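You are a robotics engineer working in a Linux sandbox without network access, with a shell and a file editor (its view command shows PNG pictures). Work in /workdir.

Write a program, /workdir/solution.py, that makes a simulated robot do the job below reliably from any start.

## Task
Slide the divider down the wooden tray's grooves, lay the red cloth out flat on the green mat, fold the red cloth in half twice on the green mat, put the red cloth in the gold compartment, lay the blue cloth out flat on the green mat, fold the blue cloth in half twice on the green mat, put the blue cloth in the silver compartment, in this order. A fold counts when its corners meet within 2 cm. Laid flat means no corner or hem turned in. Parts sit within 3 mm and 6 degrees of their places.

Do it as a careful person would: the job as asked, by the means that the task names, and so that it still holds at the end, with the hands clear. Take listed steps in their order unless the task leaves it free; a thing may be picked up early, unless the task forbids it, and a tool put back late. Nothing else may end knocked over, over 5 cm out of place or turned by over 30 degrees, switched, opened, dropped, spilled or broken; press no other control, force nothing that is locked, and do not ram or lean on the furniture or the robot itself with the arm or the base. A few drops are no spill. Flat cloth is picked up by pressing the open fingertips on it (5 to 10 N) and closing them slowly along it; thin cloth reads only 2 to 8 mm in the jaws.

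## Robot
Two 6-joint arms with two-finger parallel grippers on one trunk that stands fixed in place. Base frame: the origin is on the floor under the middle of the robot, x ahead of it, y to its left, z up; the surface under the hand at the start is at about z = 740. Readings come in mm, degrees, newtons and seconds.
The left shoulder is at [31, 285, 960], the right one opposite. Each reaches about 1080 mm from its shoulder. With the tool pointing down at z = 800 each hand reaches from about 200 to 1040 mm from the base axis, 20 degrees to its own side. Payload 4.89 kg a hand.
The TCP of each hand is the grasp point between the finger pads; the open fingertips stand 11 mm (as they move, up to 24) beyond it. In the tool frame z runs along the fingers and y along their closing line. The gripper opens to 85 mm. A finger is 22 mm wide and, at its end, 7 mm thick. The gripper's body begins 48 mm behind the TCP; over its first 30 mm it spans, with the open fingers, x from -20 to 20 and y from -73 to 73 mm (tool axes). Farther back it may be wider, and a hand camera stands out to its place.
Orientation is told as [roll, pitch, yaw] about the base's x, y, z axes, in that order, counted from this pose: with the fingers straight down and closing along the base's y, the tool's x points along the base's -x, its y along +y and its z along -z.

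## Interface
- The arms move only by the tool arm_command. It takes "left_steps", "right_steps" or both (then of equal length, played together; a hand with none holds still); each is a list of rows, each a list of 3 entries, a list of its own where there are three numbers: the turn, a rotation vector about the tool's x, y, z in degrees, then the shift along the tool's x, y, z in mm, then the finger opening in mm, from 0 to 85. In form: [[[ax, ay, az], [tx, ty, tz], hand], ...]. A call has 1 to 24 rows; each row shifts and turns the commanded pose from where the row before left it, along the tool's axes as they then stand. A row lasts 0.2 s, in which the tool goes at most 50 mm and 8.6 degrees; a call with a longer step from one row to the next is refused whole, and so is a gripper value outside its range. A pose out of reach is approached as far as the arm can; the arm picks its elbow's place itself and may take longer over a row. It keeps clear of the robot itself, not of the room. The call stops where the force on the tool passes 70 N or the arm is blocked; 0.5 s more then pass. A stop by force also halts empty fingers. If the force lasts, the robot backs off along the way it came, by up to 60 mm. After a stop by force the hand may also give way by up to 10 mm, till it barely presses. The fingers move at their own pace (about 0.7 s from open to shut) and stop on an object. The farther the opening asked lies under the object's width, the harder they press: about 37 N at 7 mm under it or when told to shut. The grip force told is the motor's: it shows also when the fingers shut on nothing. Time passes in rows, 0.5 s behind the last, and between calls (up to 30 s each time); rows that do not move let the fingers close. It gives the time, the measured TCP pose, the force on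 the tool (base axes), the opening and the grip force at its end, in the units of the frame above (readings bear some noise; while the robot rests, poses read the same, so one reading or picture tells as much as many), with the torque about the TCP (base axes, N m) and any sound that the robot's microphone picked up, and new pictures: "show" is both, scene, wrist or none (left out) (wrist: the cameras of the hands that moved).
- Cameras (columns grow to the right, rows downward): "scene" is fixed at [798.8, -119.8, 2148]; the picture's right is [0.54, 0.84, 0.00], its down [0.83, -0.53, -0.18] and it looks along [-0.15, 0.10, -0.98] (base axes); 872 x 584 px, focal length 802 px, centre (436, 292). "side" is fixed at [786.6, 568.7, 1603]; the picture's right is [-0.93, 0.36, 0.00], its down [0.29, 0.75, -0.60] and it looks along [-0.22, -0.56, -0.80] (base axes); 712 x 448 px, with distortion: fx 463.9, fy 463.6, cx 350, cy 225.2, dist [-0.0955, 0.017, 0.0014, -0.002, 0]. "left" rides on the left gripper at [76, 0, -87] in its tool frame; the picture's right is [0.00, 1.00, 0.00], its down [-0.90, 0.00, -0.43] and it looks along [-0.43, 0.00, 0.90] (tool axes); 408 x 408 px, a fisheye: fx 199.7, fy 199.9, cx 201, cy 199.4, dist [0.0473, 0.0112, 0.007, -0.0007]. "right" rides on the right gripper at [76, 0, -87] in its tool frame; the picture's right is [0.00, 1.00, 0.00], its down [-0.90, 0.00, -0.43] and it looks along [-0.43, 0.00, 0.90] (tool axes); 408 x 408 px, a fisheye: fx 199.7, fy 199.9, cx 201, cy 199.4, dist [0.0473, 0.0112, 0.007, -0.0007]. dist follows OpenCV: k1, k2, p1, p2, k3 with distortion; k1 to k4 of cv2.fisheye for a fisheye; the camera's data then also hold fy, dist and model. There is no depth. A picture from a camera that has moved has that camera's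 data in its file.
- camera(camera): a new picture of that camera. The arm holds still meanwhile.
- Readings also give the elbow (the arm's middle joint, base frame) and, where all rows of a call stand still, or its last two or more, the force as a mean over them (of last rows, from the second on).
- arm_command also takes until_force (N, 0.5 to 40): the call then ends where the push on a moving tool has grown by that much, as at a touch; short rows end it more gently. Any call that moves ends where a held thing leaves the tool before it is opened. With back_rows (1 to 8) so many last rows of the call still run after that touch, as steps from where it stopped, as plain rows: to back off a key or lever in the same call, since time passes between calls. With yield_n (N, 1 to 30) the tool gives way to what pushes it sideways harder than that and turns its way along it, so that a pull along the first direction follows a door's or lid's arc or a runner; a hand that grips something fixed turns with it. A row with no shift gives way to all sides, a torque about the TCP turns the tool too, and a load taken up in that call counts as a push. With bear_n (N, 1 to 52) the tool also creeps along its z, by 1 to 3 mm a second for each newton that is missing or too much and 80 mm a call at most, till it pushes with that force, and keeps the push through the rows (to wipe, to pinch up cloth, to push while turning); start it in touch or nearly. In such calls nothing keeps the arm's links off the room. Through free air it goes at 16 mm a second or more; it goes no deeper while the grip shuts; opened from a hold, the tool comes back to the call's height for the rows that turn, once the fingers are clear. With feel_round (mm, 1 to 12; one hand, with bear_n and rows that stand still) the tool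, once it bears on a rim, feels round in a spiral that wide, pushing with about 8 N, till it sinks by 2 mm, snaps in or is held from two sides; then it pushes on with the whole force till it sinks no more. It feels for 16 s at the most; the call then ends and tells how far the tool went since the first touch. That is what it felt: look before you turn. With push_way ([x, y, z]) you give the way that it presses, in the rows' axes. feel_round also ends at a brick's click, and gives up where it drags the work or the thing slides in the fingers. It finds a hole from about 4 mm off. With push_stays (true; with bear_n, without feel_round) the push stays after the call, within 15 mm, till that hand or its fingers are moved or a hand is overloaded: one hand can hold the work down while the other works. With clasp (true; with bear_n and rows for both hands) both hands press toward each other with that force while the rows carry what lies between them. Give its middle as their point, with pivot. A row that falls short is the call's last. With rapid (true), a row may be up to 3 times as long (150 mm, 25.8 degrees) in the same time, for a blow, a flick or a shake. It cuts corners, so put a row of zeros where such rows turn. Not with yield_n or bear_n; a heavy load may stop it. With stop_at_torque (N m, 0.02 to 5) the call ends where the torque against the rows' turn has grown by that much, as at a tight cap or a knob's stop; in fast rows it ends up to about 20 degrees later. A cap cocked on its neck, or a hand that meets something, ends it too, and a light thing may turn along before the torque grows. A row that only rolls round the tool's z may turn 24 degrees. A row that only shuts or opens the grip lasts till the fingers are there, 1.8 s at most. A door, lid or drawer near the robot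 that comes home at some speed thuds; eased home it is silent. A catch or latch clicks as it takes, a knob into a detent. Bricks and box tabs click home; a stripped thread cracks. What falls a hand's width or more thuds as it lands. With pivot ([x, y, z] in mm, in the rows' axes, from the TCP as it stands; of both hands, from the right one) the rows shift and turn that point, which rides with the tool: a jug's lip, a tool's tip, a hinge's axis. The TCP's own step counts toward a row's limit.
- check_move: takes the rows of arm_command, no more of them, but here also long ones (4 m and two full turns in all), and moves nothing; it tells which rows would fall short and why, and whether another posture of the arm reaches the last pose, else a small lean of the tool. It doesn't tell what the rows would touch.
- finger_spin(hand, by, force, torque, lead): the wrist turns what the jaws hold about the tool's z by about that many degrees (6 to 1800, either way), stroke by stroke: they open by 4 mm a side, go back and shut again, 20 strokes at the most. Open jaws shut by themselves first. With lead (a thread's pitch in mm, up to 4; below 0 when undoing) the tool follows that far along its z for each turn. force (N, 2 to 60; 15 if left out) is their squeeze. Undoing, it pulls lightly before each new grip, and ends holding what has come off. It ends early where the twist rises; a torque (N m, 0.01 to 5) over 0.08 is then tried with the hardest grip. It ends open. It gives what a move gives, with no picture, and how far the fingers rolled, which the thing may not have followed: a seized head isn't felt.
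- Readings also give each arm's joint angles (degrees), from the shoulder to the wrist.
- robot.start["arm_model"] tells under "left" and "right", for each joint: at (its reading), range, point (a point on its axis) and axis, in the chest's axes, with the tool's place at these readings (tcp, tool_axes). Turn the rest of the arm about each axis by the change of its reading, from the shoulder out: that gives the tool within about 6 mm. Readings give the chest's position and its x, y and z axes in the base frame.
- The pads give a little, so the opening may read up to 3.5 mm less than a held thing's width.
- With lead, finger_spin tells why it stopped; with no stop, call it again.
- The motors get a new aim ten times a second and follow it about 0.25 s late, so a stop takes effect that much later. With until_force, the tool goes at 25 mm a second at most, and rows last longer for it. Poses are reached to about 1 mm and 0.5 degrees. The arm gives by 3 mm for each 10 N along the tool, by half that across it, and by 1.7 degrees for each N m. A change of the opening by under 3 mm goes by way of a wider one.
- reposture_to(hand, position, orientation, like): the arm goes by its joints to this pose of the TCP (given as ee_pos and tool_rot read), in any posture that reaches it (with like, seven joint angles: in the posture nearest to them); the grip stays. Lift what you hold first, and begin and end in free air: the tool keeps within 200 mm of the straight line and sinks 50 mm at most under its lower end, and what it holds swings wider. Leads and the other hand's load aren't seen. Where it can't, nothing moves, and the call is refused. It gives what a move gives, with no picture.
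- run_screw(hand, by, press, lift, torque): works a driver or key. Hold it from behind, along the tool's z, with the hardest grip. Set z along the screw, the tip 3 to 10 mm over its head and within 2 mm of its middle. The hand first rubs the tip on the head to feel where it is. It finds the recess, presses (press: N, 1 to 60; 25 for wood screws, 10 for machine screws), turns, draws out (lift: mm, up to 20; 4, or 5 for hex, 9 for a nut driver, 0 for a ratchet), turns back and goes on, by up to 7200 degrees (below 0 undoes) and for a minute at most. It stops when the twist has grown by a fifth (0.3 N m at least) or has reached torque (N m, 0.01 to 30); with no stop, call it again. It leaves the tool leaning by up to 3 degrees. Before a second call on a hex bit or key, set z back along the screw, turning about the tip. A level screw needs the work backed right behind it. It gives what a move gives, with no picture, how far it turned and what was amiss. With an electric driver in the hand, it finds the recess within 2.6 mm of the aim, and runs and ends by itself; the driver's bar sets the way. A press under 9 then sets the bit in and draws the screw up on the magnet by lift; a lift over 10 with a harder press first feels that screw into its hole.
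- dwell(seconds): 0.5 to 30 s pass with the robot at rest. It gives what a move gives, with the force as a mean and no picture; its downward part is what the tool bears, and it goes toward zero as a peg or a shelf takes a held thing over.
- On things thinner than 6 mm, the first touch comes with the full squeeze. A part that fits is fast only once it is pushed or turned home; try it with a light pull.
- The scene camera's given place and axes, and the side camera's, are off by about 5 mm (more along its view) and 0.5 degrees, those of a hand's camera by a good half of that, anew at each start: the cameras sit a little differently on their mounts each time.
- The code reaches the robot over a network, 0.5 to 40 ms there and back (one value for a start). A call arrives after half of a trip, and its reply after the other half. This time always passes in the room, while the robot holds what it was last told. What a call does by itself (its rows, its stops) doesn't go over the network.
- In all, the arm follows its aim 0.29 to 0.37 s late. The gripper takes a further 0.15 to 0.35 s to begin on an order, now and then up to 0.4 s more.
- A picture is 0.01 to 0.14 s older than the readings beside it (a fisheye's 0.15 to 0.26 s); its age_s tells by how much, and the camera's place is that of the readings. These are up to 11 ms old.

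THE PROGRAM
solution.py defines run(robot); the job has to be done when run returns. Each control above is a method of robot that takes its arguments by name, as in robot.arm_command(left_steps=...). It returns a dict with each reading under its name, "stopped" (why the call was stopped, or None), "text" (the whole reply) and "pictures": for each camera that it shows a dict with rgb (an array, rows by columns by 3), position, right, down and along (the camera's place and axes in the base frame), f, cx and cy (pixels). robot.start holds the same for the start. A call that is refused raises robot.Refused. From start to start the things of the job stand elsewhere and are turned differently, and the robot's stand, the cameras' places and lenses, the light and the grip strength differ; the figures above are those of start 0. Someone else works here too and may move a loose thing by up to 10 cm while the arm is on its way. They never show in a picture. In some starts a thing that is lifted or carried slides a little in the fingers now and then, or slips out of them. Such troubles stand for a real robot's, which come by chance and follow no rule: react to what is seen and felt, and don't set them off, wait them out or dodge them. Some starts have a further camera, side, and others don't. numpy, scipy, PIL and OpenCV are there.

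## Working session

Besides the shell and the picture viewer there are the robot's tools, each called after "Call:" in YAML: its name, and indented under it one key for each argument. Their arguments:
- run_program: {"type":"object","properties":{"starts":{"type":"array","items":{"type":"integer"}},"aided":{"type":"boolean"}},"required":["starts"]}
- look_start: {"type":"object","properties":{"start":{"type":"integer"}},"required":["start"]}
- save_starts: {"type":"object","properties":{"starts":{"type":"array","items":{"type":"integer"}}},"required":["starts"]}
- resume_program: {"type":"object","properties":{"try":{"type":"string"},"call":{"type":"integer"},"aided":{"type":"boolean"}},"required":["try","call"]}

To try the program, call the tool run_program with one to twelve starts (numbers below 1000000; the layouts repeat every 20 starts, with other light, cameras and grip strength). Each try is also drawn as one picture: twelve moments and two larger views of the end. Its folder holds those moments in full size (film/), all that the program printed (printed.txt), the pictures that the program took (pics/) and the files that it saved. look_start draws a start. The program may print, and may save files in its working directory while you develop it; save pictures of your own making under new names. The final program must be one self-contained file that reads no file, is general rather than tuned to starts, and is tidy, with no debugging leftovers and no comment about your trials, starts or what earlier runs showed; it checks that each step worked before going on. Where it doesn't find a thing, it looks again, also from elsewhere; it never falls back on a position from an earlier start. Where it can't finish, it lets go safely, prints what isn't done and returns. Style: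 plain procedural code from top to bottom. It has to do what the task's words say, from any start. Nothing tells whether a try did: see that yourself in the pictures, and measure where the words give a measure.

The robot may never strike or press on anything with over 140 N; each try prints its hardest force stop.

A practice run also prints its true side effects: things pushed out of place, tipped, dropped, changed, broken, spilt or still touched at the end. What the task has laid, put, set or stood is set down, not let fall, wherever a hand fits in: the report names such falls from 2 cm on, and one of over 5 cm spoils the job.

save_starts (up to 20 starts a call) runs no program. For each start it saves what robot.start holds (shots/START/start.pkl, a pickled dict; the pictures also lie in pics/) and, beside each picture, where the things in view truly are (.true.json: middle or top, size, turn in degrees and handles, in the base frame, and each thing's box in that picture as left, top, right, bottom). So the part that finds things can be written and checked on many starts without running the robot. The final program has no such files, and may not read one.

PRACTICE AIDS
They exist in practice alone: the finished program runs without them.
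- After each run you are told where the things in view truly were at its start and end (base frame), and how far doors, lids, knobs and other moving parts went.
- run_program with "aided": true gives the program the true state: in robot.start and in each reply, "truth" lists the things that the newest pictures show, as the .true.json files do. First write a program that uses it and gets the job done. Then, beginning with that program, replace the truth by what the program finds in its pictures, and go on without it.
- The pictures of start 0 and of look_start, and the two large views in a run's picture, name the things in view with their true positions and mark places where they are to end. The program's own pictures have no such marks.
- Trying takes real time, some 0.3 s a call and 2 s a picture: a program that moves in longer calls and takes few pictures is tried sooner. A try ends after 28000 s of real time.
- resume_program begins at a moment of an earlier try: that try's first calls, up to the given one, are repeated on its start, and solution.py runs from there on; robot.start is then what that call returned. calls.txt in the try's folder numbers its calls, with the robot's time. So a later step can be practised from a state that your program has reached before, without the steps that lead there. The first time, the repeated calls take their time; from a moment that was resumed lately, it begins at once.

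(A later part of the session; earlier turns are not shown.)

```bash
cd /workdir; cat src/b_cloth.py
```

```text
# ---------------------------------------------------------------- seeing cloth

CLOTH = 254.0                   # side of a cloth
PINCH = 28.0                    # opening from which a ridge is gathered
MAT_HALF = 175.0


def nearest_patch(picture, colour, xy, half, height, within):
    patches = outlines(coloured(picture, top_view(picture, xy, half, height), colour), xy, 5000)
    patches = [patch for patch in patches if distance(patch.mean(0), xy) < within]
    return min(patches, key=lambda patch: distance(patch.mean(0), xy), default=None)


def cloth_in(picture, colour):
    outline = nearest_patch(picture, colour, state['mat'], 550, 15, 440)
    return None if outline is None else outline.mean(0)


def look_at_cloth(colour, xy, height=195.0, thickness=2.0, tag=''):
    """The outline of the cloth round xy, or None."""
    picture = view_from('left' if xy[1] > 150 else 'right', xy + [55, 0], height)
    outline = nearest_patch(picture, colour, xy, 280, thickness, 120)
    keep(picture, xy, colour, outline, tag)  #dbg
    return outline


def find_cloth(colour, tag=''):
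    """The cloth's outline, on the mat or wherever else it lies; or None."""
    outline = look_at_cloth(colour, state['mat'], tag=tag)
    for _ in range(3):
        rough = search(cloth_in, colour) if outline is None else None
        if rough is None:
            break
        outline = look_at_cloth(colour, rough, 170, tag='pile')
    return outline


def straight_run(outline, start, sign):
    """Index of the point up to which the outline runs straight on from a corner."""
    count = len(outline)
    length = 12
    while length < min(300, count // 2):
        part = outline[(start + sign * np.arange(3, length + 4)) % count]
        if np.abs((part - part[0]) @ across(unit(part[-1] - part[0]))).max() > 2.5 + 0.025 * length:
            break
        length += 4
    part = outline[(start + sign * np.arange(3, length)) % count]
    aside = across(unit(part[max(5, len(part) - 25)] - part[0]))
    reach = (part - part[0]) @ unit(part[-1] - part[0]) - 3 * np.abs((part - part[0]) @ aside)
    return (start + sign * (3 + np.argmax(reach))) % count


def find_corners(outline):
    """The outline's corners; the lower the doubt, the more one looks like a corner of the cloth itself."""
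    count = len(outline)
    before, after = outline - np.roll(outline, 12, 0), np.roll(outline, -12, 0) - outline
    bend = wrap(angle_of(after.T) - angle_of(before.T))
    corners = []
    for i in range(count):
        if bend[i] < min(40, bend.max()) or bend[i] < bend[np.arange(i - 10, i + 11) % count].max():
            continue
        a = fit_line(outline[np.arange(i - 26, i - 3) % count])
        b = fit_line(outline[np.arange(i + 4, i + 27) % count])
        inner = 180 - wrap(angle_of(b[1]) - angle_of(a[1]))
        tip = crossing(a, b) if 35 < inner < 145 else outline[i]
        blunt = distance(tip, outline[i])
        tip = tip if blunt <= 5 else outline[i]
        ends = [outline[straight_run(outline, i, sign)] for sign in (-1, 1)]
        shortest = min(distance(end, tip) for end in ends)
        doubt = (abs(inner - 90) / 12 + max(0, blunt - 2) / 1.5 + max(0, a[2] + b[2] - 1.2)
                 - min(shortest, 100) / 50)
        corners.append(dict(index=i, tip=tip, ends=ends, ways=[-a[1], b[1]], into=unit(b[1] - a[1]), doubt=doubt))
    return corners


def four_corners(outline):
    """Corners of a roughly four-sided outline, anticlockwise, and how far each side strays from straight."""
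    middle, way, _, _ = bounding_box(outline)
    ends = [np.argmax((outline - middle) @ turned(way, 45 + 90 * k)) for k in range(4)]
    sides = [np.roll(outline, -a, 0)[:(b - a) % len(outline) + 1] for a, b in zip(ends, ends[1:] + ends[:1])]
    if min(len(side) for side in sides) < 50:
        return outline[ends], np.full(4, 99.0)
    lines = [fit_line(side[6:-6]) for side in sides]
    corners = np.array([crossing(lines[k - 1], lines[k]) for k in range(4)])
    return corners, np.array([line[2] for line in lines])


def side_middles(corners):
    return (corners + np.roll(corners, -1, 0)) / 2


def measures(outline):
    """Width and length of a four-sided outline, its worst flaw and how far it is out of square, all in mm."""
    corners, strays = four_corners(outline)
    middles = side_middles(corners)
    width, length = sorted([distance(middles[0], middles[2]), distance(middles[1], middles[3])])
    blunt = [np.linalg.norm(outline - corner, axis=1).min() - 3 for corner in corners]
    askew = abs(distance(corners[0], corners[2]) - distance(corners[1], corners[3]))
    log('MEASURES', width, length, 'stray', strays, 'blunt', np.array(blunt) + 3, 'askew', askew, 'sides', np.linalg.norm(corners - np.roll(corners, -1, 0), axis=1), 'reach', (side_middles(corners) - state['mat']) @ heading(45))  #dbg
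    return width, length, max(*strays, *blunt), askew


def is_flat(outline, leeway=0.0):
    width, _, flaw, askew = measures(outline)
    on_mat = np.abs(outline - state['mat']).max() < MAT_HALF
    return on_mat and flaw + max(0, CLOTH - 4 - width) < 5.5 + leeway and askew < 18


def is_halved(outline):
    width, length, flaw, askew = measures(outline)
    return 116 < width < 134 and 243 < length < 264 and flaw < 9 and askew < 16


def is_quartered(outline):
    width, length, flaw, askew = measures(outline)
    return 108 < width and length < 142 and flaw < 11 and askew < 20


# ---------------------------------------------------------------- gripping cloth

def tip_pose(xy, height, axes, opening):
    """Waypoint with the fingertips this high over the mat."""
    return at(xy, state['z'] + height) - axes[:, 2] * TIP, axes, opening


def tip_of(hand):
    return (place_of(hand) + axes_of(hand)[:, 2] * TIP)[:2]


def bear(hands, force):
    return move({h: [(None, None, None)] * 2 for h in hands}, bear_n=force)


def lift_off(hands):
    move({h: [shifted(h, z=15), shifted(h, z=100)] for h in hands})


def touch(spots, opening, force):
    """Sets the fingertips down on spots, given as {hand: (xy, axes)}, and presses. True once they all bear."""
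    if move({h: [tip_pose(xy - axes[:2, 2] * 60, 110, axes, opening)] for h, (xy, axes) in spots.items()}):
        return False
    if not move({h: [tip_pose(xy, height, axes, opening) for height in (45, 12, 4)] for h, (xy, axes) in spots.items()}):
        for _ in range(4):
            bear(spots, force)
            if min(state['reply'][h + '_wrist_force'][2] for h in spots) > 0.5 * force:
                return True
    lift_off(spots)
    return False


def holds(hands):
    return all(opening_of(h) > 0.8 for h in hands)


def pinch(spots, opening, force=7, into=None):
    """Gathers a ridge of cloth between the fingers. With into, the finger on that side stays where it is."""
    if not touch(spots, opening, force):
        state['missed'] += [xy for xy, _ in spots.values()]
        log('PINCH', 'no touch')  #dbg
        return False
    stages = np.linspace(opening, 0, int(opening // 4) + 1)[1:]
    move({h: [shifted(h, (into[h] if into else np.zeros(2)) * (opening - stage) / 2, opening=stage) for stage in stages]
          for h in spots}, rest=2, bear_n=force)
    if max(opening_of(h) for h in spots) > 3.2:
        move({h: [shifted(h, z=3)] for h in spots}, rest=3)
        weak = [h for h in spots if opening_of(h) > 3.2 and state['reply'][h + '_gripper_force'] < 14]
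        if weak:
            move({h: [(None, None, 3.1), (None, None, 0)] for h in weak}, rest=2)
            log('REGRIP', [(opening_of(h), state['reply'][h + '_gripper_force']) for h in weak])  #dbg
    log('PINCH', [opening_of(h) for h in spots])  #dbg
    state['missed'] += [spots[h][0] for h in spots if not holds([h])]
    return holds(spots)


def drop_ridges(hands, opening):
    move({h: [shifted(h, z=6), shifted(h, z=6, opening=opening / 2)] for h in hands}, rest=1)
    lift_off(hands)


def iron_out(outward, opening, pull=(0, 0)):
    """Lets go of ridges by smoothing them down toward the hem, then draws the cloth on by pull."""
    bear(outward, 4)
    move({h: [shifted(h, way * stage / 2, opening=stage) for stage in np.linspace(0, opening, 7)[1:]]
          + [shifted(h, way * opening / 2), shifted(h, way * opening / 2 + pull)] for h, way in outward.items()},
         step=7, rest=1, bear_n=4)
    lift_off(outward)


def misses_near(xy):
    return sum(distance(xy, spot) < 40 for spot in state['missed'])


def left_first(a, b):
    return (a, b) if a[1] > b[1] else (b, a)


def side_by_side(a, b, leans=None, tilt=0.0):
    """Spots for both hands, closing across the line from b to a and leaning apart where they are close."""
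    along = unit(a - b)
    if leans is None:
        leans = [np.clip((135 - distance(a, b)) / 4, 0, 18)] * 2
    turn = angle_of(along) - 90
    return {h: (xy, tilted(along, tilt) @ tilted(across(along), lean * SIDE[h]) @ down(turn - 90 * SIDE[h]))
            for h, xy, lean in zip(HANDS, (a, b), leans)}, turn


def at_corners(tips, into, inset, turn):
    """Spots for both hands on the diagonals of two corners."""
    spots = {}
    for h in HANDS:
        yaw = wrap(angle_of(into[h]) - 90, 180, turn - 90 * SIDE[h])
        spots[h] = (tips[h] + into[h] * inset, down(yaw if abs(yaw) < 172 else yaw - 180 * np.sign(yaw)))
    return spots


def take_corners(a, b, into_a, into_b):
    """Pinches two neighbouring corners. Returns the spots, the turn of the pair and how far in they hold; or None."""
    foot, opening = variant('corner', (12, 26), (18, 26), (12, 34))
    tips, into = dict(zip(HANDS, (a, b))), dict(zip(HANDS, (into_a, into_b)))
    along = unit(a - b)
    turn = angle_of(along) - 90
    spots = at_corners(tips, into, foot + opening / 2, turn)
    if not pinch(spots, opening, 7, into):
        iron_out({h: -into[h] for h in HANDS}, opening)
        return None
    inward = across(along) * np.sign(across(along) @ (into_a + into_b))
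    for h in HANDS:
        twist = wrap(angle_of(inward - SIDE[h] * along) - angle_of(into[h]))
        spots[h] = (tips[h] + unit(inward - SIDE[h] * along) * (foot + opening), yawed(twist) @ spots[h][1])
    return spots, turn, (foot + opening) / 2**0.5, opening


def let_corners_go(way, opening, pull):
    aside = left_first(across(way), -across(way))[0]
    iron_out({h: unit(way + SIDE[h] * aside) for h in HANDS}, opening, way * pull)


def carry(spots, stations, **options):
    """Moves both hands as a pair. A station is: middle, height, turn of the pair, span, tilt."""
    first_turn = angle_of(spots['left'][0] - spots['right'][0]) - 90
    ways = {h: [] for h in HANDS}
    for middle, height, turn, span, tilt in stations:
        along = heading(90 + turn)
        for h in HANDS:
            axes = tilted(along, tilt) @ yawed(turn - first_turn) @ spots[h][1]
            ways[h].append(tip_pose(middle + SIDE[h] * along * span / 2, height, axes, None))
    return move(ways, **options)


# ---------------------------------------------------------------- laying flat

def room_at(xy):
    """Distance from the tray's walls and its divider."""
    middle, way = state['tray']
    x, y = np.abs([(xy - middle) @ way, (xy - middle) @ across(way)])
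    beyond = np.array([x, y]) - np.array(TRAY) / 2
    return np.linalg.norm(np.maximum(beyond, 0)) if beyond.max() > 0 else min(x, -beyond.max() - WALL)


def best_grip(outline, corners):
    """Where one hand should take the cloth, and the way into the cloth from there."""
    middle = outline.mean(0)
    grips = [(c['tip'] + c['into'] * (32 + 10 * min(misses_near(c['tip']), 3)), c['into'],
              c['doubt'] - distance(c['tip'], middle) / 60 + 2 * misses_near(c['tip'])) for c in corners]
    grips += [(point + unit(middle - point) * 32, unit(middle - point), 6 + 2 * misses_near(point))
              for point in outline[::25]]
    return min(grips, key=lambda grip: grip[2] + 5 * max(0, 50 - room_at(grip[0]))
               + 6 * (distance(grip[0], state['dropped']) < 70) + state['dice'].uniform(0, state['tries'] / 2))[:2]


def shake_out(xy, into):
    """Hangs the cloth from one point, shakes it and draws it out across the mat."""
    hand = 'left' if xy[1] > state['mat'][1] else 'right'
    misses = misses_near(xy)
    yaw = wrap(angle_of(into) + 90 * (1 + misses % 2), 180, -30 * SIDE[hand])
    opening = PINCH + 4 + (8 * min(misses, 3) if room_at(xy) > 70 else 0)
    move({hand: [tip_pose(xy, 140, down(yaw), opening)], other(hand): [parked(other(hand))]})
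    if not pinch({hand: (xy, down(yaw))}, opening):
        return drop_ridges([hand], opening)
    way = unit([1, SIDE[hand]])
    turn = wrap(angle_of(-way) - angle_of(into))
    if abs(yaw + turn + 30 * SIDE[hand]) > 130:
        turn -= 180 * np.sign(turn)
    start, end = state['mat'] - way * 205, state['mat'] + way * 150
    axes = down(yaw + turn)
    move({hand: [tip_pose(xy, 140, down(yaw), 0), tip_pose(xy, 300, down(yaw), 0),
                 tip_pose((xy + start) / 2, 370, down(yaw + turn / 2), 0), tip_pose(start, 370, axes, 0)]})
    if holds([hand]):
        move({hand: [shifted(hand, z=40), shifted(hand, z=-30)] * 2 + [shifted(hand)]}, step=150, rapid=True)
        move({hand: [tip_pose(start + way * 40, 320, axes, 0), tip_pose(end - way * 30, 26, axes, 0),
                     tip_pose(end, 8, axes, 0)]}, step=40)
    move({hand: [(None, None, 20), shifted(hand, way * 10, 15), shifted(hand, way * 10, 100)]})
    state.update(missed=[], dropped=end)


def best_hem(outline, corners):
    """The most promising piece of hem for two hands: its ends as (place, way in, is a corner), left one first."""
    best, best_score = None, 0
    for corner in corners:
        for k in (0, 1):
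            ends = [(corner['ends'][k], None)]
            ends += [(c['tip'], c) for c in corners if c is not corner and c['doubt'] < 2.5
                     and (c['index'] - corner['index']) * (2 * k - 1) % len(outline) < 1.2 * CLOTH]
            for end, second in ends:
                length = distance(end, corner['tip'])
                if corner['doubt'] > 1.5 or not 105 < length < 1.05 * CLOTH:
                    continue
                along = unit(end - corner['tip'])
                turn = wrap(angle_of(along) - 90, 180)
                if along @ corner['ways'][k] < 0.8 or (second and -along @ second['ways'][1 - k] < 0.8):
                    continue
                if abs(turn) > 72 or min(room_at(end), room_at(corner['tip'])) < 30:
                    continue
                whole = second is not None and length > 0.85 * CLOTH
                score = (length / 60 - corner['doubt'] + 3 * whole - max(0, abs(turn) - 55) / 20
                         + (0.5 - second['doubt'] if second else 0)
                         - 3.5 * (misses_near(end) + misses_near(corner['tip']))
                         + 4 * (state['slant'] != 0 and turn < -20) + state['dice'].uniform(-1, 1) * state['tries'] / 10)
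                if score > best_score:
                    inward = across(along) * (2 * k - 1)
                    pair = [(corner['tip'], corner['into'] if whole else inward),
                            (end if second else end - along * 6, second['into'] if whole else inward)]
                    best, best_score = (*sorted(pair, key=lambda end: -end[0][1]), whole), score
    return best


def hang_up(spots, turn, start, top, new_turn):
    a, b = spots['left'][0], spots['right'][0]
    middle, span = (a + b) / 2, distance(a, b)
    carry(spots, [(middle, 40, turn, span, 0), (middle, 110, turn, span, 0),
                  ((middle + start) / 2, top, (turn + new_turn) / 2, span, 0), (start, top, new_turn, span, 0)], rest=2)
    return span


def stretch(spots, start, top, turn, most):
    carry(spots, [(start, top, turn, most, 0)], until_force=3)
    log('SPAN', distance(tip_of('left'), tip_of('right')), 'from', distance(spots['left'][0], spots['right'][0]), 'most', most)  #dbg
    return distance(tip_of('left'), tip_of('right')) - 4


def lay_by_hem(left, right):
    """Hangs the cloth from a piece of hem with both hands, stretches it and draws it down onto the mat."""
    (a, inward), (b, _) = left, right
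    along = unit(a - b)
    opening = PINCH + 7 * min(2, misses_near(a) + misses_near(b))
    inset = inward * (14 + opening / 2)
    spots, turn = side_by_side(a + inset - along * 14, b + inset + along * 14)
    if not pinch(spots, opening):
        return drop_ridges(HANDS, opening)
    way = -turned(inward, -turn)
    hang = CLOTH - opening - 14
    end = state['mat'] + way * (CLOTH / 2 - opening - 14)
    start = end - way * (hang + 85)
    span = hang_up(spots, turn, start, hang + 75, 0)
    if holds(HANDS):
        span = stretch(spots, start, hang + 75, 0, 1.1 * CLOTH)
    carry(spots, [(start, hang + 18, 0, span, 0), (start + way * 45, hang - 5, 0, span, 0),
                  (end - way * 20, 45, 0, span, 0), (end + way * 8, 16, 0, span, 0)], step=35, rest=1)
    move({h: [(None, None, 20), shifted(h, way * 10, 15), shifted(h, way * 10, 100)] for h in HANDS})
    state.update(missed=[], dropped=end, slant=0)


def lay_by_corners(left, right, slant):
    """Hangs the cloth from two neighbouring corners and draws it down onto the mat, turned by slant."""
    held = take_corners(left[0], right[0], left[1], right[1])
    if held is None:
        return
    spots, turn, inset, opening = held
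    way = -heading(slant) * np.sign(heading(turn) @ (left[1] + right[1]))
    hang = CLOTH - inset
    end = state['mat'] + way * (CLOTH / 2 - inset - 12)
    start = end - way * (hang + 85)
    span = hang_up(spots, turn, start, hang + 25, slant)
    if distance(left[0], right[0]) < CLOTH - 6 and holds(HANDS):
        span = stretch(spots, start, hang + 25, slant, CLOTH - 2 * inset + 25)
    film(HANDS, 'hung')  #dbg
    carry(spots, [(start, hang + 18, slant, span, 0), (start + way * 45, hang - 5, slant, span, 0),
                  (end - way * 20, 45, slant, span, 0), (end + way * 6, 20, slant, span, 0)], step=35, rest=1)
    carry(spots, [(end, 6, slant, span, 0)], step=10)
    let_corners_go(way, opening, 12)
    state.update(missed=[], dropped=end, slant=slant)


def lay_flat(colour):
    """Works the cloth until it lies flat on the mat; returns its outline, or None."""
    state.update(missed=[], dropped=np.zeros(2), slant=0)
    spread = 0
    for state['tries'] in range(24):
        budget()  #dbg
        outline = find_cloth(colour, tag='it%d' % state['tries'])
        if outline is None or is_flat(outline, min(spread, 3.5)) and not state['slant']:
            return outline
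        corners = find_corners(outline)
        hem = best_hem(outline, corners) if distance(outline.mean(0), state['mat']) < 160 else None
        log('HEM', hem)  #dbg
        if hem is None:
            shake_out(*best_grip(outline, corners))
        elif hem[2]:
            lay_by_corners(*hem[:2], 35 if spread % 3 == 2 else 0)
            spread += 1
        else:
            lay_by_hem(*hem[:2])
    return None


# ---------------------------------------------------------------- folding and putting away

def fold_over(spots, turn, opening, force, new_turn):
    """Lifts the cloth by the line between the hands so that both halves hang, and lays it down toward the robot."""
    for _ in range(2):
        empty = {h: spot for h, spot in spots.items() if state['grip'][h] > 0 or not holds([h])}
        if empty and not pinch(empty, opening, force):
            drop_ridges([h for h in empty if state['grip'][h] > 0 or not holds([h])], opening)
    if any(state['grip'][h] > 0 for h in HANDS):
        return drop_ridges(HANDS, opening)
    a, b = spots['left'][0], spots['right'][0]
    middle, span = (a + b) / 2, distance(a, b) - 1
    way = -heading(new_turn)
    hang = (CLOTH - opening) / 2
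    end = state['mat'] + way * (CLOTH / 4 - opening / 2)
    start = end - way * (hang + 65)
    top = hang + 20
    carry(spots, [(middle, 40, turn, span, 0), (middle, top, turn, span, 0), (start, top, new_turn, span, 0)],
          step=35, rest=1)
    carry(spots, [(start + way * 35, hang - 3, new_turn, span, -8), (end - way * 30, 25, new_turn, span, -34),
                  (end, 11, new_turn, span, -38)], step=25, rest=1)
    clear = opening / 2 + 8
    move({h: [(None, None, 14), (None, None, 14), shifted(h, way * clear, 6), shifted(h, way * (clear + 23), 40),
              shifted(h, way * (clear + 23), 110)] for h in HANDS})


def fold_once(outline):
    """Halves the cloth, leaving a narrow strip of the lower layer free for the next grip."""
    if variant('fold', 'zigzag', 'zigzag', 'middle') == 'zigzag':
        return zigzag(outline)
    stagger = 14
    middles = side_middles(four_corners(outline)[0])
    k = np.argmax(middles[:, 1])
    a, b = middles[k], middles[k - 2]
    along = unit(a - b)
    shift = -across(along) * stagger / 2
    spots, turn = side_by_side(a - along * 14 + shift, b + along * 14 + shift)
    fold_over(spots, turn, variant('opening1', 44, 54), 7, 45)


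def zigzag(outline):
    stagger = 10
    corners, _ = four_corners(outline)
    k = np.argmax(side_middles(corners)[:, 0])
    a, b = left_first(corners[k], corners[(k + 1) % 4])
    held = take_corners(a, b, unit(corners.mean(0) - a), unit(corners.mean(0) - b))
    if held is None:
        return
    spots, turn, inset, opening = held
    way, hang = heading(45), CLOTH - inset
    hem = state['mat'] + way * CLOTH / 4
    back, end = hem - way * (hang - 12), hem - way * (stagger + inset)
    start = back + way * (hang + 65)
    span = hang_up(spots, turn, start, hang + 25, 45)
    carry(spots, [(start, hang + 18, 45, span, 0), (start - way * 45, hang - 5, 45, span, 0),
                  (back + way * 15, 55, 45, span, 0), (back, 35, 45, span, 0)], step=35, rest=1)
    save(snap('scene'), 'back')  #dbg
    rise = CLOTH / 2 - inset - 15
    carry(spots, [(hem - way * (CLOTH / 2 + 5), rise, 45, span, 0), (end - way * 30, 45, 45, span, 0),
                  (end + way * 2, 18, 45, span, 0)], step=20, rest=1)
    carry(spots, [(end, 7, 45, span, 0)], step=10)
    let_corners_go(way, opening, 0)


def fold_again(outline):
    """Halves it again: the left hand takes the lower layer by its free strip, the right hand the crease."""
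    lean, inset = variant('hem', (6, -3), (11, 0), (8, 1))
    stagger = 10
    opening = variant('opening2', 40, 50)
    middles = side_middles(four_corners(outline)[0])
    k = np.argmax(middles @ heading(45))
    along = unit(middles[k] - middles[k - 2])
    middle = (middles[k - 1] + middles[k - 3]) / 2 - across(along) * stagger / 2
    reach = (outline[np.abs((outline - middle) @ across(along)) < opening / 2 + 7] - middle) @ along
    a = middle + along * (np.median(reach[reach > 0]) - inset - HALF_FINGER)
    b = middle + along * (np.median(reach[reach < 0]) + 2 + HALF_FINGER)
    spots, turn = side_by_side(a, b, (lean, 8))
    fold_over(spots, turn, opening, 8, 0)


def compartment(side):
    """Middle of the gold (-1) or silver (1) compartment."""
    middle, way = state['tray']
    return middle + side * way * (TRAY[0] / 4 - 2)


def stow(outline, side):
    """Takes the packet by both ends of its crease and lays it in a compartment. False if it stays on the mat."""
    opening = variant('opening3', 26, 32)
    tilt = variant('tilt3', 0, -6)
    corners, _ = four_corners(outline)
    middles = side_middles(corners)
    k = np.argmin(middles[:, 0])
    inward = unit(middles[k - 2] - middles[k])
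    depth = distance(middles[k], middles[k - 2])
    span = distance(middles[k - 1], middles[k - 3]) - 32
    middle = middles[k] + inward * (opening / 2 - 3)
    spots, turn = side_by_side(middle + across(inward) * span / 2, middle - across(inward) * span / 2, (9, 12), tilt)
    if not pinch(spots, opening, 8, dict.fromkeys(HANDS, inward)):
        drop_ridges(HANDS, opening)
        return False
    middle, hang = middle + inward * opening / 2, depth - opening + 3
    top = hang + RIM + 35
    carry(spots, [(middle + inward * 15, 40, turn, span, 0), (middle + inward * 55, hang + 20, turn, span, 0),
                  (middle + inward * 55, top, turn, span, 0)], step=30, rest=1)
    goal, turn = state['mat'], 0
    if holds(HANDS):
        goal, turn = compartment(side), wrap(angle_of(state['tray'][1]), 90)
    ahead = heading(turn)
    start, end = goal + ahead * 52, goal + ahead * (depth / 2 + 2 - hang)
    carry(spots, [(start, top, turn, span, -22 - tilt)], step=30, rest=2)
    carry(spots, [(start, hang + 18, turn, span, -20 - tilt), (end + ahead * 8, 30, turn, span, -6 - tilt / 2),
                  (end, FLOOR + 9, turn, span, 0)], step=18, rest=2)
    move({h: [shifted(h, -ahead * stage / 2, opening=stage) for stage in (6, 12, 18)] + [(None, None, None)] * 3
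          + [shifted(h, -ahead * 12, 8), shifted(h, -ahead * 22, 28), shifted(h, -ahead * 22, 120)] for h in HANDS})
    return True


def is_stowed(colour, side):
    goal = compartment(side)
    outline = look_at_cloth(colour, goal, 140, FLOOR + 8, tag='stowed')
    return outline is not None and is_quartered(outline) and distance(bounding_box(outline)[0], goal) < 25


def pack(colour, side):
    """Lays a cloth flat, folds it twice and puts it away; starts afresh whenever a step has gone wrong."""
    for _ in range(6):
        outline = lay_flat(colour)
        if outline is None:
            return False
        for fold, before, after, thickness in ((fold_once, is_flat, is_halved, 3),
                                               (fold_again, is_halved, is_quartered, 8)):
            for _ in range(3):
                fold(outline)
                outline = look_at_cloth(colour, state['mat'], 195 if fold is fold_once else 140, thickness, tag=fold.__name__[5:])
                if fold is fold_once and outline is not None and area(outline) < 40000: side_view(100, 0)  #dbg
                if outline is None or not before(outline):
                    break
            if outline is None or not after(outline):
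                break
        else:
            side_view(75, 45)  #dbg
            for _ in range(3):
                if stow(outline, side):
                    if is_stowed(colour, side):
                        return True
                    break
                outline = look_at_cloth(colour, state['mat'], 140, 8, tag='again')
                if outline is None or not is_quartered(outline):
                    break
    return False
```

```bash
cd /workdir; cat src/b_cloth_012.py | sed -n 100,488p
```

```text
    askew = abs(distance(corners[0], corners[2]) - distance(corners[1], corners[3]))
    log('MEASURES', width, length, 'stray', strays, 'blunt', np.array(blunt) + 3, 'askew', askew)  #dbg
    return width, length, max(*strays, *blunt), askew


def is_flat(outline, leeway=0.0):
    width, _, flaw, askew = measures(outline)
    on_mat = np.abs(outline - state['mat']).max() < MAT_HALF
    return on_mat and flaw + max(0, CLOTH - 4 - width) < 5.5 + leeway and askew < 18


def is_halved(outline):
    width, length, flaw, askew = measures(outline)
    return 116 < width < 132 and 243 < length < 264 and flaw < 7 and askew < 14


def is_quartered(outline):
    width, length, flaw, askew = measures(outline)
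    return 108 < width and length < 138 and flaw < 9 and askew < 16


# ---------------------------------------------------------------- gripping cloth

def tip_pose(xy, height, axes, opening):
    """Waypoint with the fingertips this high over the mat."""
    return at(xy, state['z'] + height) - axes[:, 2] * TIP, axes, opening


def tip_of(hand):
    return (place_of(hand) + axes_of(hand)[:, 2] * TIP)[:2]


def bear(hands, force):
    return move({h: [(None, None, None)] * 2 for h in hands}, bear_n=force)


def lift_off(hands):
    move({h: [shifted(h, z=15), shifted(h, z=100)] for h in hands})


def touch(spots, opening, force):
    """Sets the fingertips down on spots, given as {hand: (xy, axes)}, and presses. True once they all bear."""
    if move({h: [tip_pose(xy - axes[:2, 2] * 60, 110, axes, opening)] for h, (xy, axes) in spots.items()}):
        return False
    if not move({h: [tip_pose(xy, height, axes, opening) for height in (45, 12, 4)] for h, (xy, axes) in spots.items()}):
        for _ in range(4):
            bear(spots, force)
            if min(state['reply'][h + '_wrist_force'][2] for h in spots) > 0.5 * force:
                return True
    lift_off(spots)
    return False


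def holds(hands):
    return all(opening_of(h) > 0.8 for h in hands)


def pinch(spots, opening, force=7, pinned=None):
    """Gathers a ridge of cloth between the fingers. With pinned, the finger on that side stays where it is."""
    if not touch(spots, opening, force):
        state['missed'] += [xy for xy, _ in spots.values()]
        log('PINCH', 'no touch')  #dbg
        return False
    stages = np.linspace(opening, 0, int(opening // 5) + 1)[1:]
    ways = {h: [] for h in spots}
    for h, way in ways.items():
        for stage in stages:
            if pinned is not None:
                way.append(shifted(h, pinned * (opening - stage) / 2))
            way.append((None, None, stage))
        way.append((None, None, 0))
    move(ways, bear_n=force)
    if max(opening_of(h) for h in spots) > 3.2:
        move({h: [shifted(h, z=3)] for h in spots}, rest=3)
        weak = [h for h in spots if opening_of(h) > 3.2 and state['reply'][h + '_gripper_force'] < 14]  #dbg
        if weak: move({h: [(None, None, 3.1), (None, None, 0)] for h in weak}, rest=2); log('REGRIP', [(opening_of(h), state['reply'][h + '_gripper_force']) for h in weak])  #dbg
    log('PINCH', [opening_of(h) for h in spots])  #dbg
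    if holds(spots):
        return True
    state['missed'] += [spots[h][0] for h in spots if not holds([h])]
    move({h: [(None, None, stage) for stage in (opening / 2, opening)] for h in spots}, bear_n=3)
    lift_off(spots)
    return False


def iron_out(hands, outward, opening, pull=0.0):
    """Lets go of a ridge by smoothing it down toward the hem, then draws the cloth on by pull."""
    bear(hands, 4)
    ways = {h: [shifted(h, outward * stage / 2, opening=stage) for stage in np.linspace(0, opening, 7)[1:]]
            + [shifted(h, outward * (opening / 2 + pull))] for h in hands}
    move(ways, step=7, rest=1, bear_n=4)
    lift_off(hands)


def misses_near(xy):
    return sum(distance(xy, spot) < 40 for spot in state['missed'])


def left_first(a, b):
    return (a, b) if a[1] > b[1] else (b, a)


def side_by_side(a, b, leans=None, tilt=0.0):
    """Spots for both hands, closing across the line from b to a and leaning apart where they are close."""
    along = unit(a - b)
    if leans is None:
        leans = [np.clip((135 - distance(a, b)) / 4, 0, 18)] * 2
    turn = angle_of(along) - 90
    return {h: (xy, tilted(along, tilt) @ tilted(across(along), lean * SIDE[h]) @ down(turn - 90 * SIDE[h]))
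            for h, xy, lean in zip(HANDS, (a, b), leans)}, turn


def carry(spots, stations, **options):
    """Moves both hands as a pair. A station is: middle, height, turn of the pair, span, tilt."""
    first_turn = angle_of(spots['left'][0] - spots['right'][0]) - 90
    ways = {h: [] for h in HANDS}
    for middle, height, turn, span, tilt in stations:
        along = heading(90 + turn)
        for h in HANDS:
            axes = tilted(along, tilt) @ yawed(turn - first_turn) @ spots[h][1]
            ways[h].append(tip_pose(middle + SIDE[h] * along * span / 2, height, axes, None))
    return move(ways, **options)


# ---------------------------------------------------------------- laying flat

def room_at(xy):
    """Distance from the tray's walls and its divider."""
    middle, way = state['tray']
    x, y = np.abs([(xy - middle) @ way, (xy - middle) @ across(way)])
    beyond = np.array([x, y]) - np.array(TRAY) / 2
    return np.linalg.norm(np.maximum(beyond, 0)) if beyond.max() > 0 else min(x, -beyond.max() - WALL)


def best_grip(outline, corners):
    """Where one hand should take the cloth, and the way into the cloth from there."""
    middle = outline.mean(0)
    grips = [(c['tip'] + c['into'] * (24 + 10 * min(misses_near(c['tip']), 3)), c['into'],
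              c['doubt'] - distance(c['tip'], middle) / 60 + 2 * misses_near(c['tip'])) for c in corners]
    grips += [(middle + (point - middle) * share, unit(middle - point), 9 + share + 2 * misses_near(point))
              for point in outline[::25] for share in (0.2, 0.6)]
    return min(grips, key=lambda grip: grip[2] + 5 * max(0, 50 - room_at(grip[0])))[:2]


def shake_out(xy, into):
    """Hangs the cloth from one point, shakes it and draws it out across the mat."""
    hand = 'left' if xy[1] > state['mat'][1] else 'right'
    misses = misses_near(xy)
    yaw = wrap(angle_of(into) + 90 * (1 + misses % 2), 180, -30 * SIDE[hand])
    opening = PINCH + 4 + (8 * min(misses, 3) if room_at(xy) > 70 else 0)
    move({hand: [tip_pose(xy, 140, down(yaw), opening)], other(hand): [parked(other(hand))]})
    if not pinch({hand: (xy, down(yaw))}, opening):
        return
    way = unit([1, SIDE[hand]])
    turn = wrap(angle_of(-way) - angle_of(into))
    if abs(yaw + turn + 30 * SIDE[hand]) > 130:
        turn -= 180 * np.sign(turn)
    start, end = state['mat'] - way * 205, state['mat'] + way * 160
    axes = down(yaw + turn)
    move({hand: [tip_pose(xy, 140, down(yaw), 0), tip_pose(xy, 300, down(yaw), 0),
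                 tip_pose((xy + start) / 2, 370, down(yaw + turn / 2), 0), tip_pose(start, 370, axes, 0)]})
    if holds([hand]):
        move({hand: [shifted(hand, z=40), shifted(hand, z=-30)] * 2 + [shifted(hand)]}, step=150, rapid=True)
        move({hand: [tip_pose(start + way * 40, 320, axes, 0), tip_pose(end - way * 30, 26, axes, 0),
                     tip_pose(end, 8, axes, 0)]}, step=40)
    if holds([hand]):
        iron_out([hand], way * 0, opening + 6)
    else:
        move({hand: [shifted(hand, z=60, opening=PINCH)]})
    state['missed'] = []


def best_hem(outline, corners):
    """The most promising piece of hem for two hands: its ends, the way into the cloth, and whether it is whole."""
    best, best_score = None, 0
    for corner in corners:
        for k in (0, 1):
            ends = [(corner['ends'][k], None)]
            ends += [(c['tip'], c) for c in corners if c is not corner and c['doubt'] < 2.5
                     and (c['index'] - corner['index']) * (2 * k - 1) % len(outline) < 1.2 * CLOTH]
            for end, second in ends:
                length = distance(end, corner['tip'])
                if corner['doubt'] > 1.5 or not 105 < length < 1.05 * CLOTH:
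                    continue
                along = unit(end - corner['tip'])
                turn = abs(wrap(angle_of(along) - 90, 180))
                if along @ corner['ways'][k] < 0.8 or (second and -along @ second['ways'][1 - k] < 0.8):
                    continue
                if turn > 72 or min(room_at(end), room_at(corner['tip'])) < 30:
                    continue
                whole = second is not None and length > 0.85 * CLOTH
                score = (length / 60 - corner['doubt'] + 3 * whole - max(0, turn - 55) / 20
                         + (0.5 - second['doubt'] if second else 0)
                         - 3.5 * (misses_near(end) + misses_near(corner['tip'])))
                if score > best_score:
                    inward = across(along) * (2 * k - 1)
                    best, best_score = (corner['tip'], end if second else end - along * 6, inward, whole), score
    return best


def lay_by_hem(a, b, inward, whole):
    """Hangs the cloth from a hem with both hands and draws it down onto the mat. Returns the way it was drawn."""
    a, b = left_first(a, b)
    along = unit(a - b)
    opening = PINCH + 7 * min(2, misses_near(a) + misses_near(b))
    inset = inward * (8 + opening / 2)
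    spots, turn = side_by_side(a + inset - along * 14, b + inset + along * 14)
    if not pinch(spots, opening):
        return None
    middle, span = (a + b) / 2 + inset, distance(a, b) - 29
    way = -turned(inward, -turn)
    hang = CLOTH - opening - 8
    end = state['mat'] + way * (CLOTH / 2 - opening - 8)
    start = end - way * (hang + 85)
    top = hang + (25 if whole else 75)
    carry(spots, [(middle, 40, turn, span, 0), (middle, 110, turn, span, 0),
                  ((middle + start) / 2, top, turn / 2, span, 0), (start, top, 0, span, 0)], rest=2)
    if distance(a, b) < CLOTH - 8 and holds(HANDS):
        carry(spots, [(start, top, 0, 1.25 * CLOTH, 0)], until_force=3)
        span = distance(tip_of('left'), tip_of('right')) - 4
        log('SPAN', span, 'from', distance(a, b) - 29)  #dbg
    carry(spots, [(start, hang + 18, 0, span, 0), (start + way * 45, hang - 5, 0, span, 0),
                  (end - way * 20, 45, 0, span, 0), (end + way * 8, 24, 0, span, 0)], step=35, rest=1)
    carry(spots, [(end - way * 8, 6, 0, span, 0)], step=10)
    iron_out(HANDS, way, opening, 26)
    state['missed'] = []
    return way


def smooth(outline, drawn):
    """Presses on the two corners that trailed and draws the cloth back, which rolls out the other hem."""
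    corners, strays = four_corners(outline)
    k = np.argmin(side_middles(corners) @ drawn)
    a, b = corners[k], corners[(k + 1) % 4]
    inward = across(unit(b - a))
    length = min(45, MAT_HALF - 8 - max(abs(corner[0] - state['mat'][0]) for corner in (a, b)))
    if area(outline) < 0.85 * CLOTH**2 or strays[[k - 1, k, k - 3]].max() > 8 or length < 20:
        return False
    log('SMOOTH', length)  #dbg
    a, b = left_first(a, b)
    along = unit(a - b)
    spots, _ = side_by_side(a + inward * 9 - along * 11, b + inward * 9 + along * 11)
    if touch(spots, 4, 5):
        move({h: [shifted(h, -inward * length + along * SIDE[h] * 1.5)] for h in HANDS}, step=8, rest=1, bear_n=5)
        lift_off(HANDS)
    return True


def lay_flat(colour):
    """Works the cloth until it lies flat on the mat; returns its outline, or None."""
    drawn = None
    state['missed'] = []
    for attempt in range(24):
        outline = find_cloth(colour, tag='it%d' % attempt)
        if outline is None or is_flat(outline, min(attempt / 5, 2.5)):
            return outline
        if drawn is not None and smooth(outline, drawn):
            drawn = None
            continue
        corners = find_corners(outline)
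        hem = best_hem(outline, corners) if distance(outline.mean(0), state['mat']) < 160 else None
        log('HEM', hem)  #dbg
        drawn = lay_by_hem(*hem) if hem else shake_out(*best_grip(outline, corners))
        budget()  #dbg
    return None


# ---------------------------------------------------------------- folding and putting away

def fold_over(spots, turn, opening, force, new_turn):
    """Lifts the cloth by the line between the hands so that both halves hang, and lays it down toward the robot."""
    if not pinch(spots, opening, force):
        return
    a, b = spots['left'][0], spots['right'][0]
    middle, span = (a + b) / 2, distance(a, b) - 1
    way = -heading(new_turn)
    hang = (CLOTH - opening) / 2
    end = state['mat'] + way * (CLOTH / 4 - opening / 2)
    start = end - way * (hang + 65)
    top = hang + 20
    carry(spots, [(middle, 40, turn, span, 0), (middle, top, turn, span, 0), (start, top, new_turn, span, 0)],
          step=35, rest=1)
    if new_turn == 0: film(HANDS, 'hung')  #dbg
    carry(spots, [(start + way * 35, hang - 3, new_turn, span, -8), (end - way * 30, 25, new_turn, span, -34),
                  (end, 11, new_turn, span, -38)], step=25, rest=1)
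    move({h: [(None, None, 14), (None, None, 14), shifted(h, way * 22, 8), shifted(h, way * 45, 40),
              shifted(h, way * 45, 110)] for h in HANDS})


def fold_once(outline):
    """Halves the cloth, leaving a narrow strip of the lower layer free for the next grip."""
    stagger = variant('stagger', 14, 17)
    middles = side_middles(four_corners(outline)[0])
    k = np.argmax(middles[:, 1])
    a, b = middles[k], middles[k - 2]
    along = unit(a - b)
    shift = -across(along) * stagger / 2
    spots, turn = side_by_side(a - along * 14 + shift, b + along * 14 + shift)
    fold_over(spots, turn, PINCH, 7, 45)


def fold_again(outline):
    """Halves it again: the left hand takes the lower layer by its free strip, the right hand the crease."""
    lean, inset = variant('hem', (0, -14), (6, -3), (11, 0))
    stagger = variant('stagger2', 4, 12, 20)
    opening = variant('opening2', 30, 38)
    middles = side_middles(four_corners(outline)[0])
    k = np.argmax(middles @ heading(45))
    along = unit(middles[k] - middles[k - 2])
    middle = (middles[k - 1] + middles[k - 3]) / 2 - across(along) * stagger / 2
    reach = (outline[np.abs((outline - middle) @ across(along)) < opening / 2 + 7] - middle) @ along
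    a = middle + along * (np.median(reach[reach > 0]) - inset - HALF_FINGER)
    b = middle + along * (np.median(reach[reach < 0]) + 2 + HALF_FINGER)
    spots, turn = side_by_side(a, b, (lean, 10 if lean < 5 else 8))
    fold_over(spots, turn, opening, 8, 0)


def compartment(side):
    """Middle of the gold (-1) or silver (1) compartment."""
    middle, way = state['tray']
    return middle + side * way * (TRAY[0] / 4 - 2)


def stow(outline, side):
    """Takes the packet by both ends of its crease and lays it in a compartment. False if it stays on the mat."""
    opening = variant('opening3', 26, 32)
    tilt = variant('tilt3', 0, -6)
    corners, _ = four_corners(outline)
    middles = side_middles(corners)
    k = np.argmin(middles[:, 0])
    inward = unit(middles[k - 2] - middles[k])
    depth = distance(middles[k], middles[k - 2])
    span = distance(middles[k - 1], middles[k - 3]) - 32
    middle = middles[k] + inward * (opening / 2 - 3)
    spots, turn = side_by_side(middle + across(inward) * span / 2, middle - across(inward) * span / 2, (9, 12), tilt)
    if not pinch(spots, opening, 8, inward):
        return False
    film(HANDS, 'packet')  #dbg
    middle, hang = middle + inward * opening / 2, depth - opening + 3
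    top = hang + RIM + 35
    carry(spots, [(middle + inward * 15, 40, turn, span, 0), (middle + inward * 55, hang + 20, turn, span, 0),
                  (middle + inward * 55, top, turn, span, 0)], step=30, rest=1)
    film(HANDS, 'hung')  #dbg
    goal, turn = state['mat'], 0
    if holds(HANDS):
        goal, turn = compartment(side), wrap(angle_of(state['tray'][1]), 90)
    ahead = heading(turn)
    start, end = goal + ahead * 52, goal + ahead * (depth / 2 + 2 - hang)
    carry(spots, [(start, top, turn, span, -22 - tilt)], step=30, rest=2)
    save(snap('left'), 'over')  #dbg
    carry(spots, [(start, hang + 18, turn, span, -20 - tilt), (end + ahead * 8, 30, turn, span, -6 - tilt / 2),
                  (end, FLOOR + 9, turn, span, 0)], step=18, rest=2)
    move({h: [shifted(h, -ahead * stage / 2, opening=stage) for stage in (6, 12, 18)] + [(None, None, None)] * 3
          + [shifted(h, -ahead * 12, 8), shifted(h, -ahead * 22, 28), shifted(h, -ahead * 22, 120)] for h in HANDS})
    return True


def is_stowed(colour, side):
    goal = compartment(side)
    outline = look_at_cloth(colour, goal, 140, FLOOR + 8, tag='stowed')
    return outline is not None and is_quartered(outline) and distance(bounding_box(outline)[0], goal) < 25


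def pack(colour, side):
    """Lays a cloth flat, folds it twice and puts it away; starts afresh whenever a step has gone wrong."""
    for _ in range(6):
        outline = lay_flat(colour)
        if outline is None:
            return False
        for fold, before, after, thickness in ((fold_once, is_flat, is_halved, 3),
                                               (fold_again, is_halved, is_quartered, 8)):
            for _ in range(3):
                fold(outline)
                outline = look_at_cloth(colour, state['mat'], 195 if fold is fold_once else 140, thickness, tag=fold.__name__[5:])
                if outline is None or not before(outline):
                    break
            if outline is None or not after(outline):
                break
        else:
            side_view(colour)  #dbg
            for _ in range(3):
                if stow(outline, side):
                    if is_stowed(colour, side):
                        return True
                    break
                outline = look_at_cloth(colour, state['mat'], 140, 8, tag='again')
                if outline is None or not is_quartered(outline):
                    break
    return False
```

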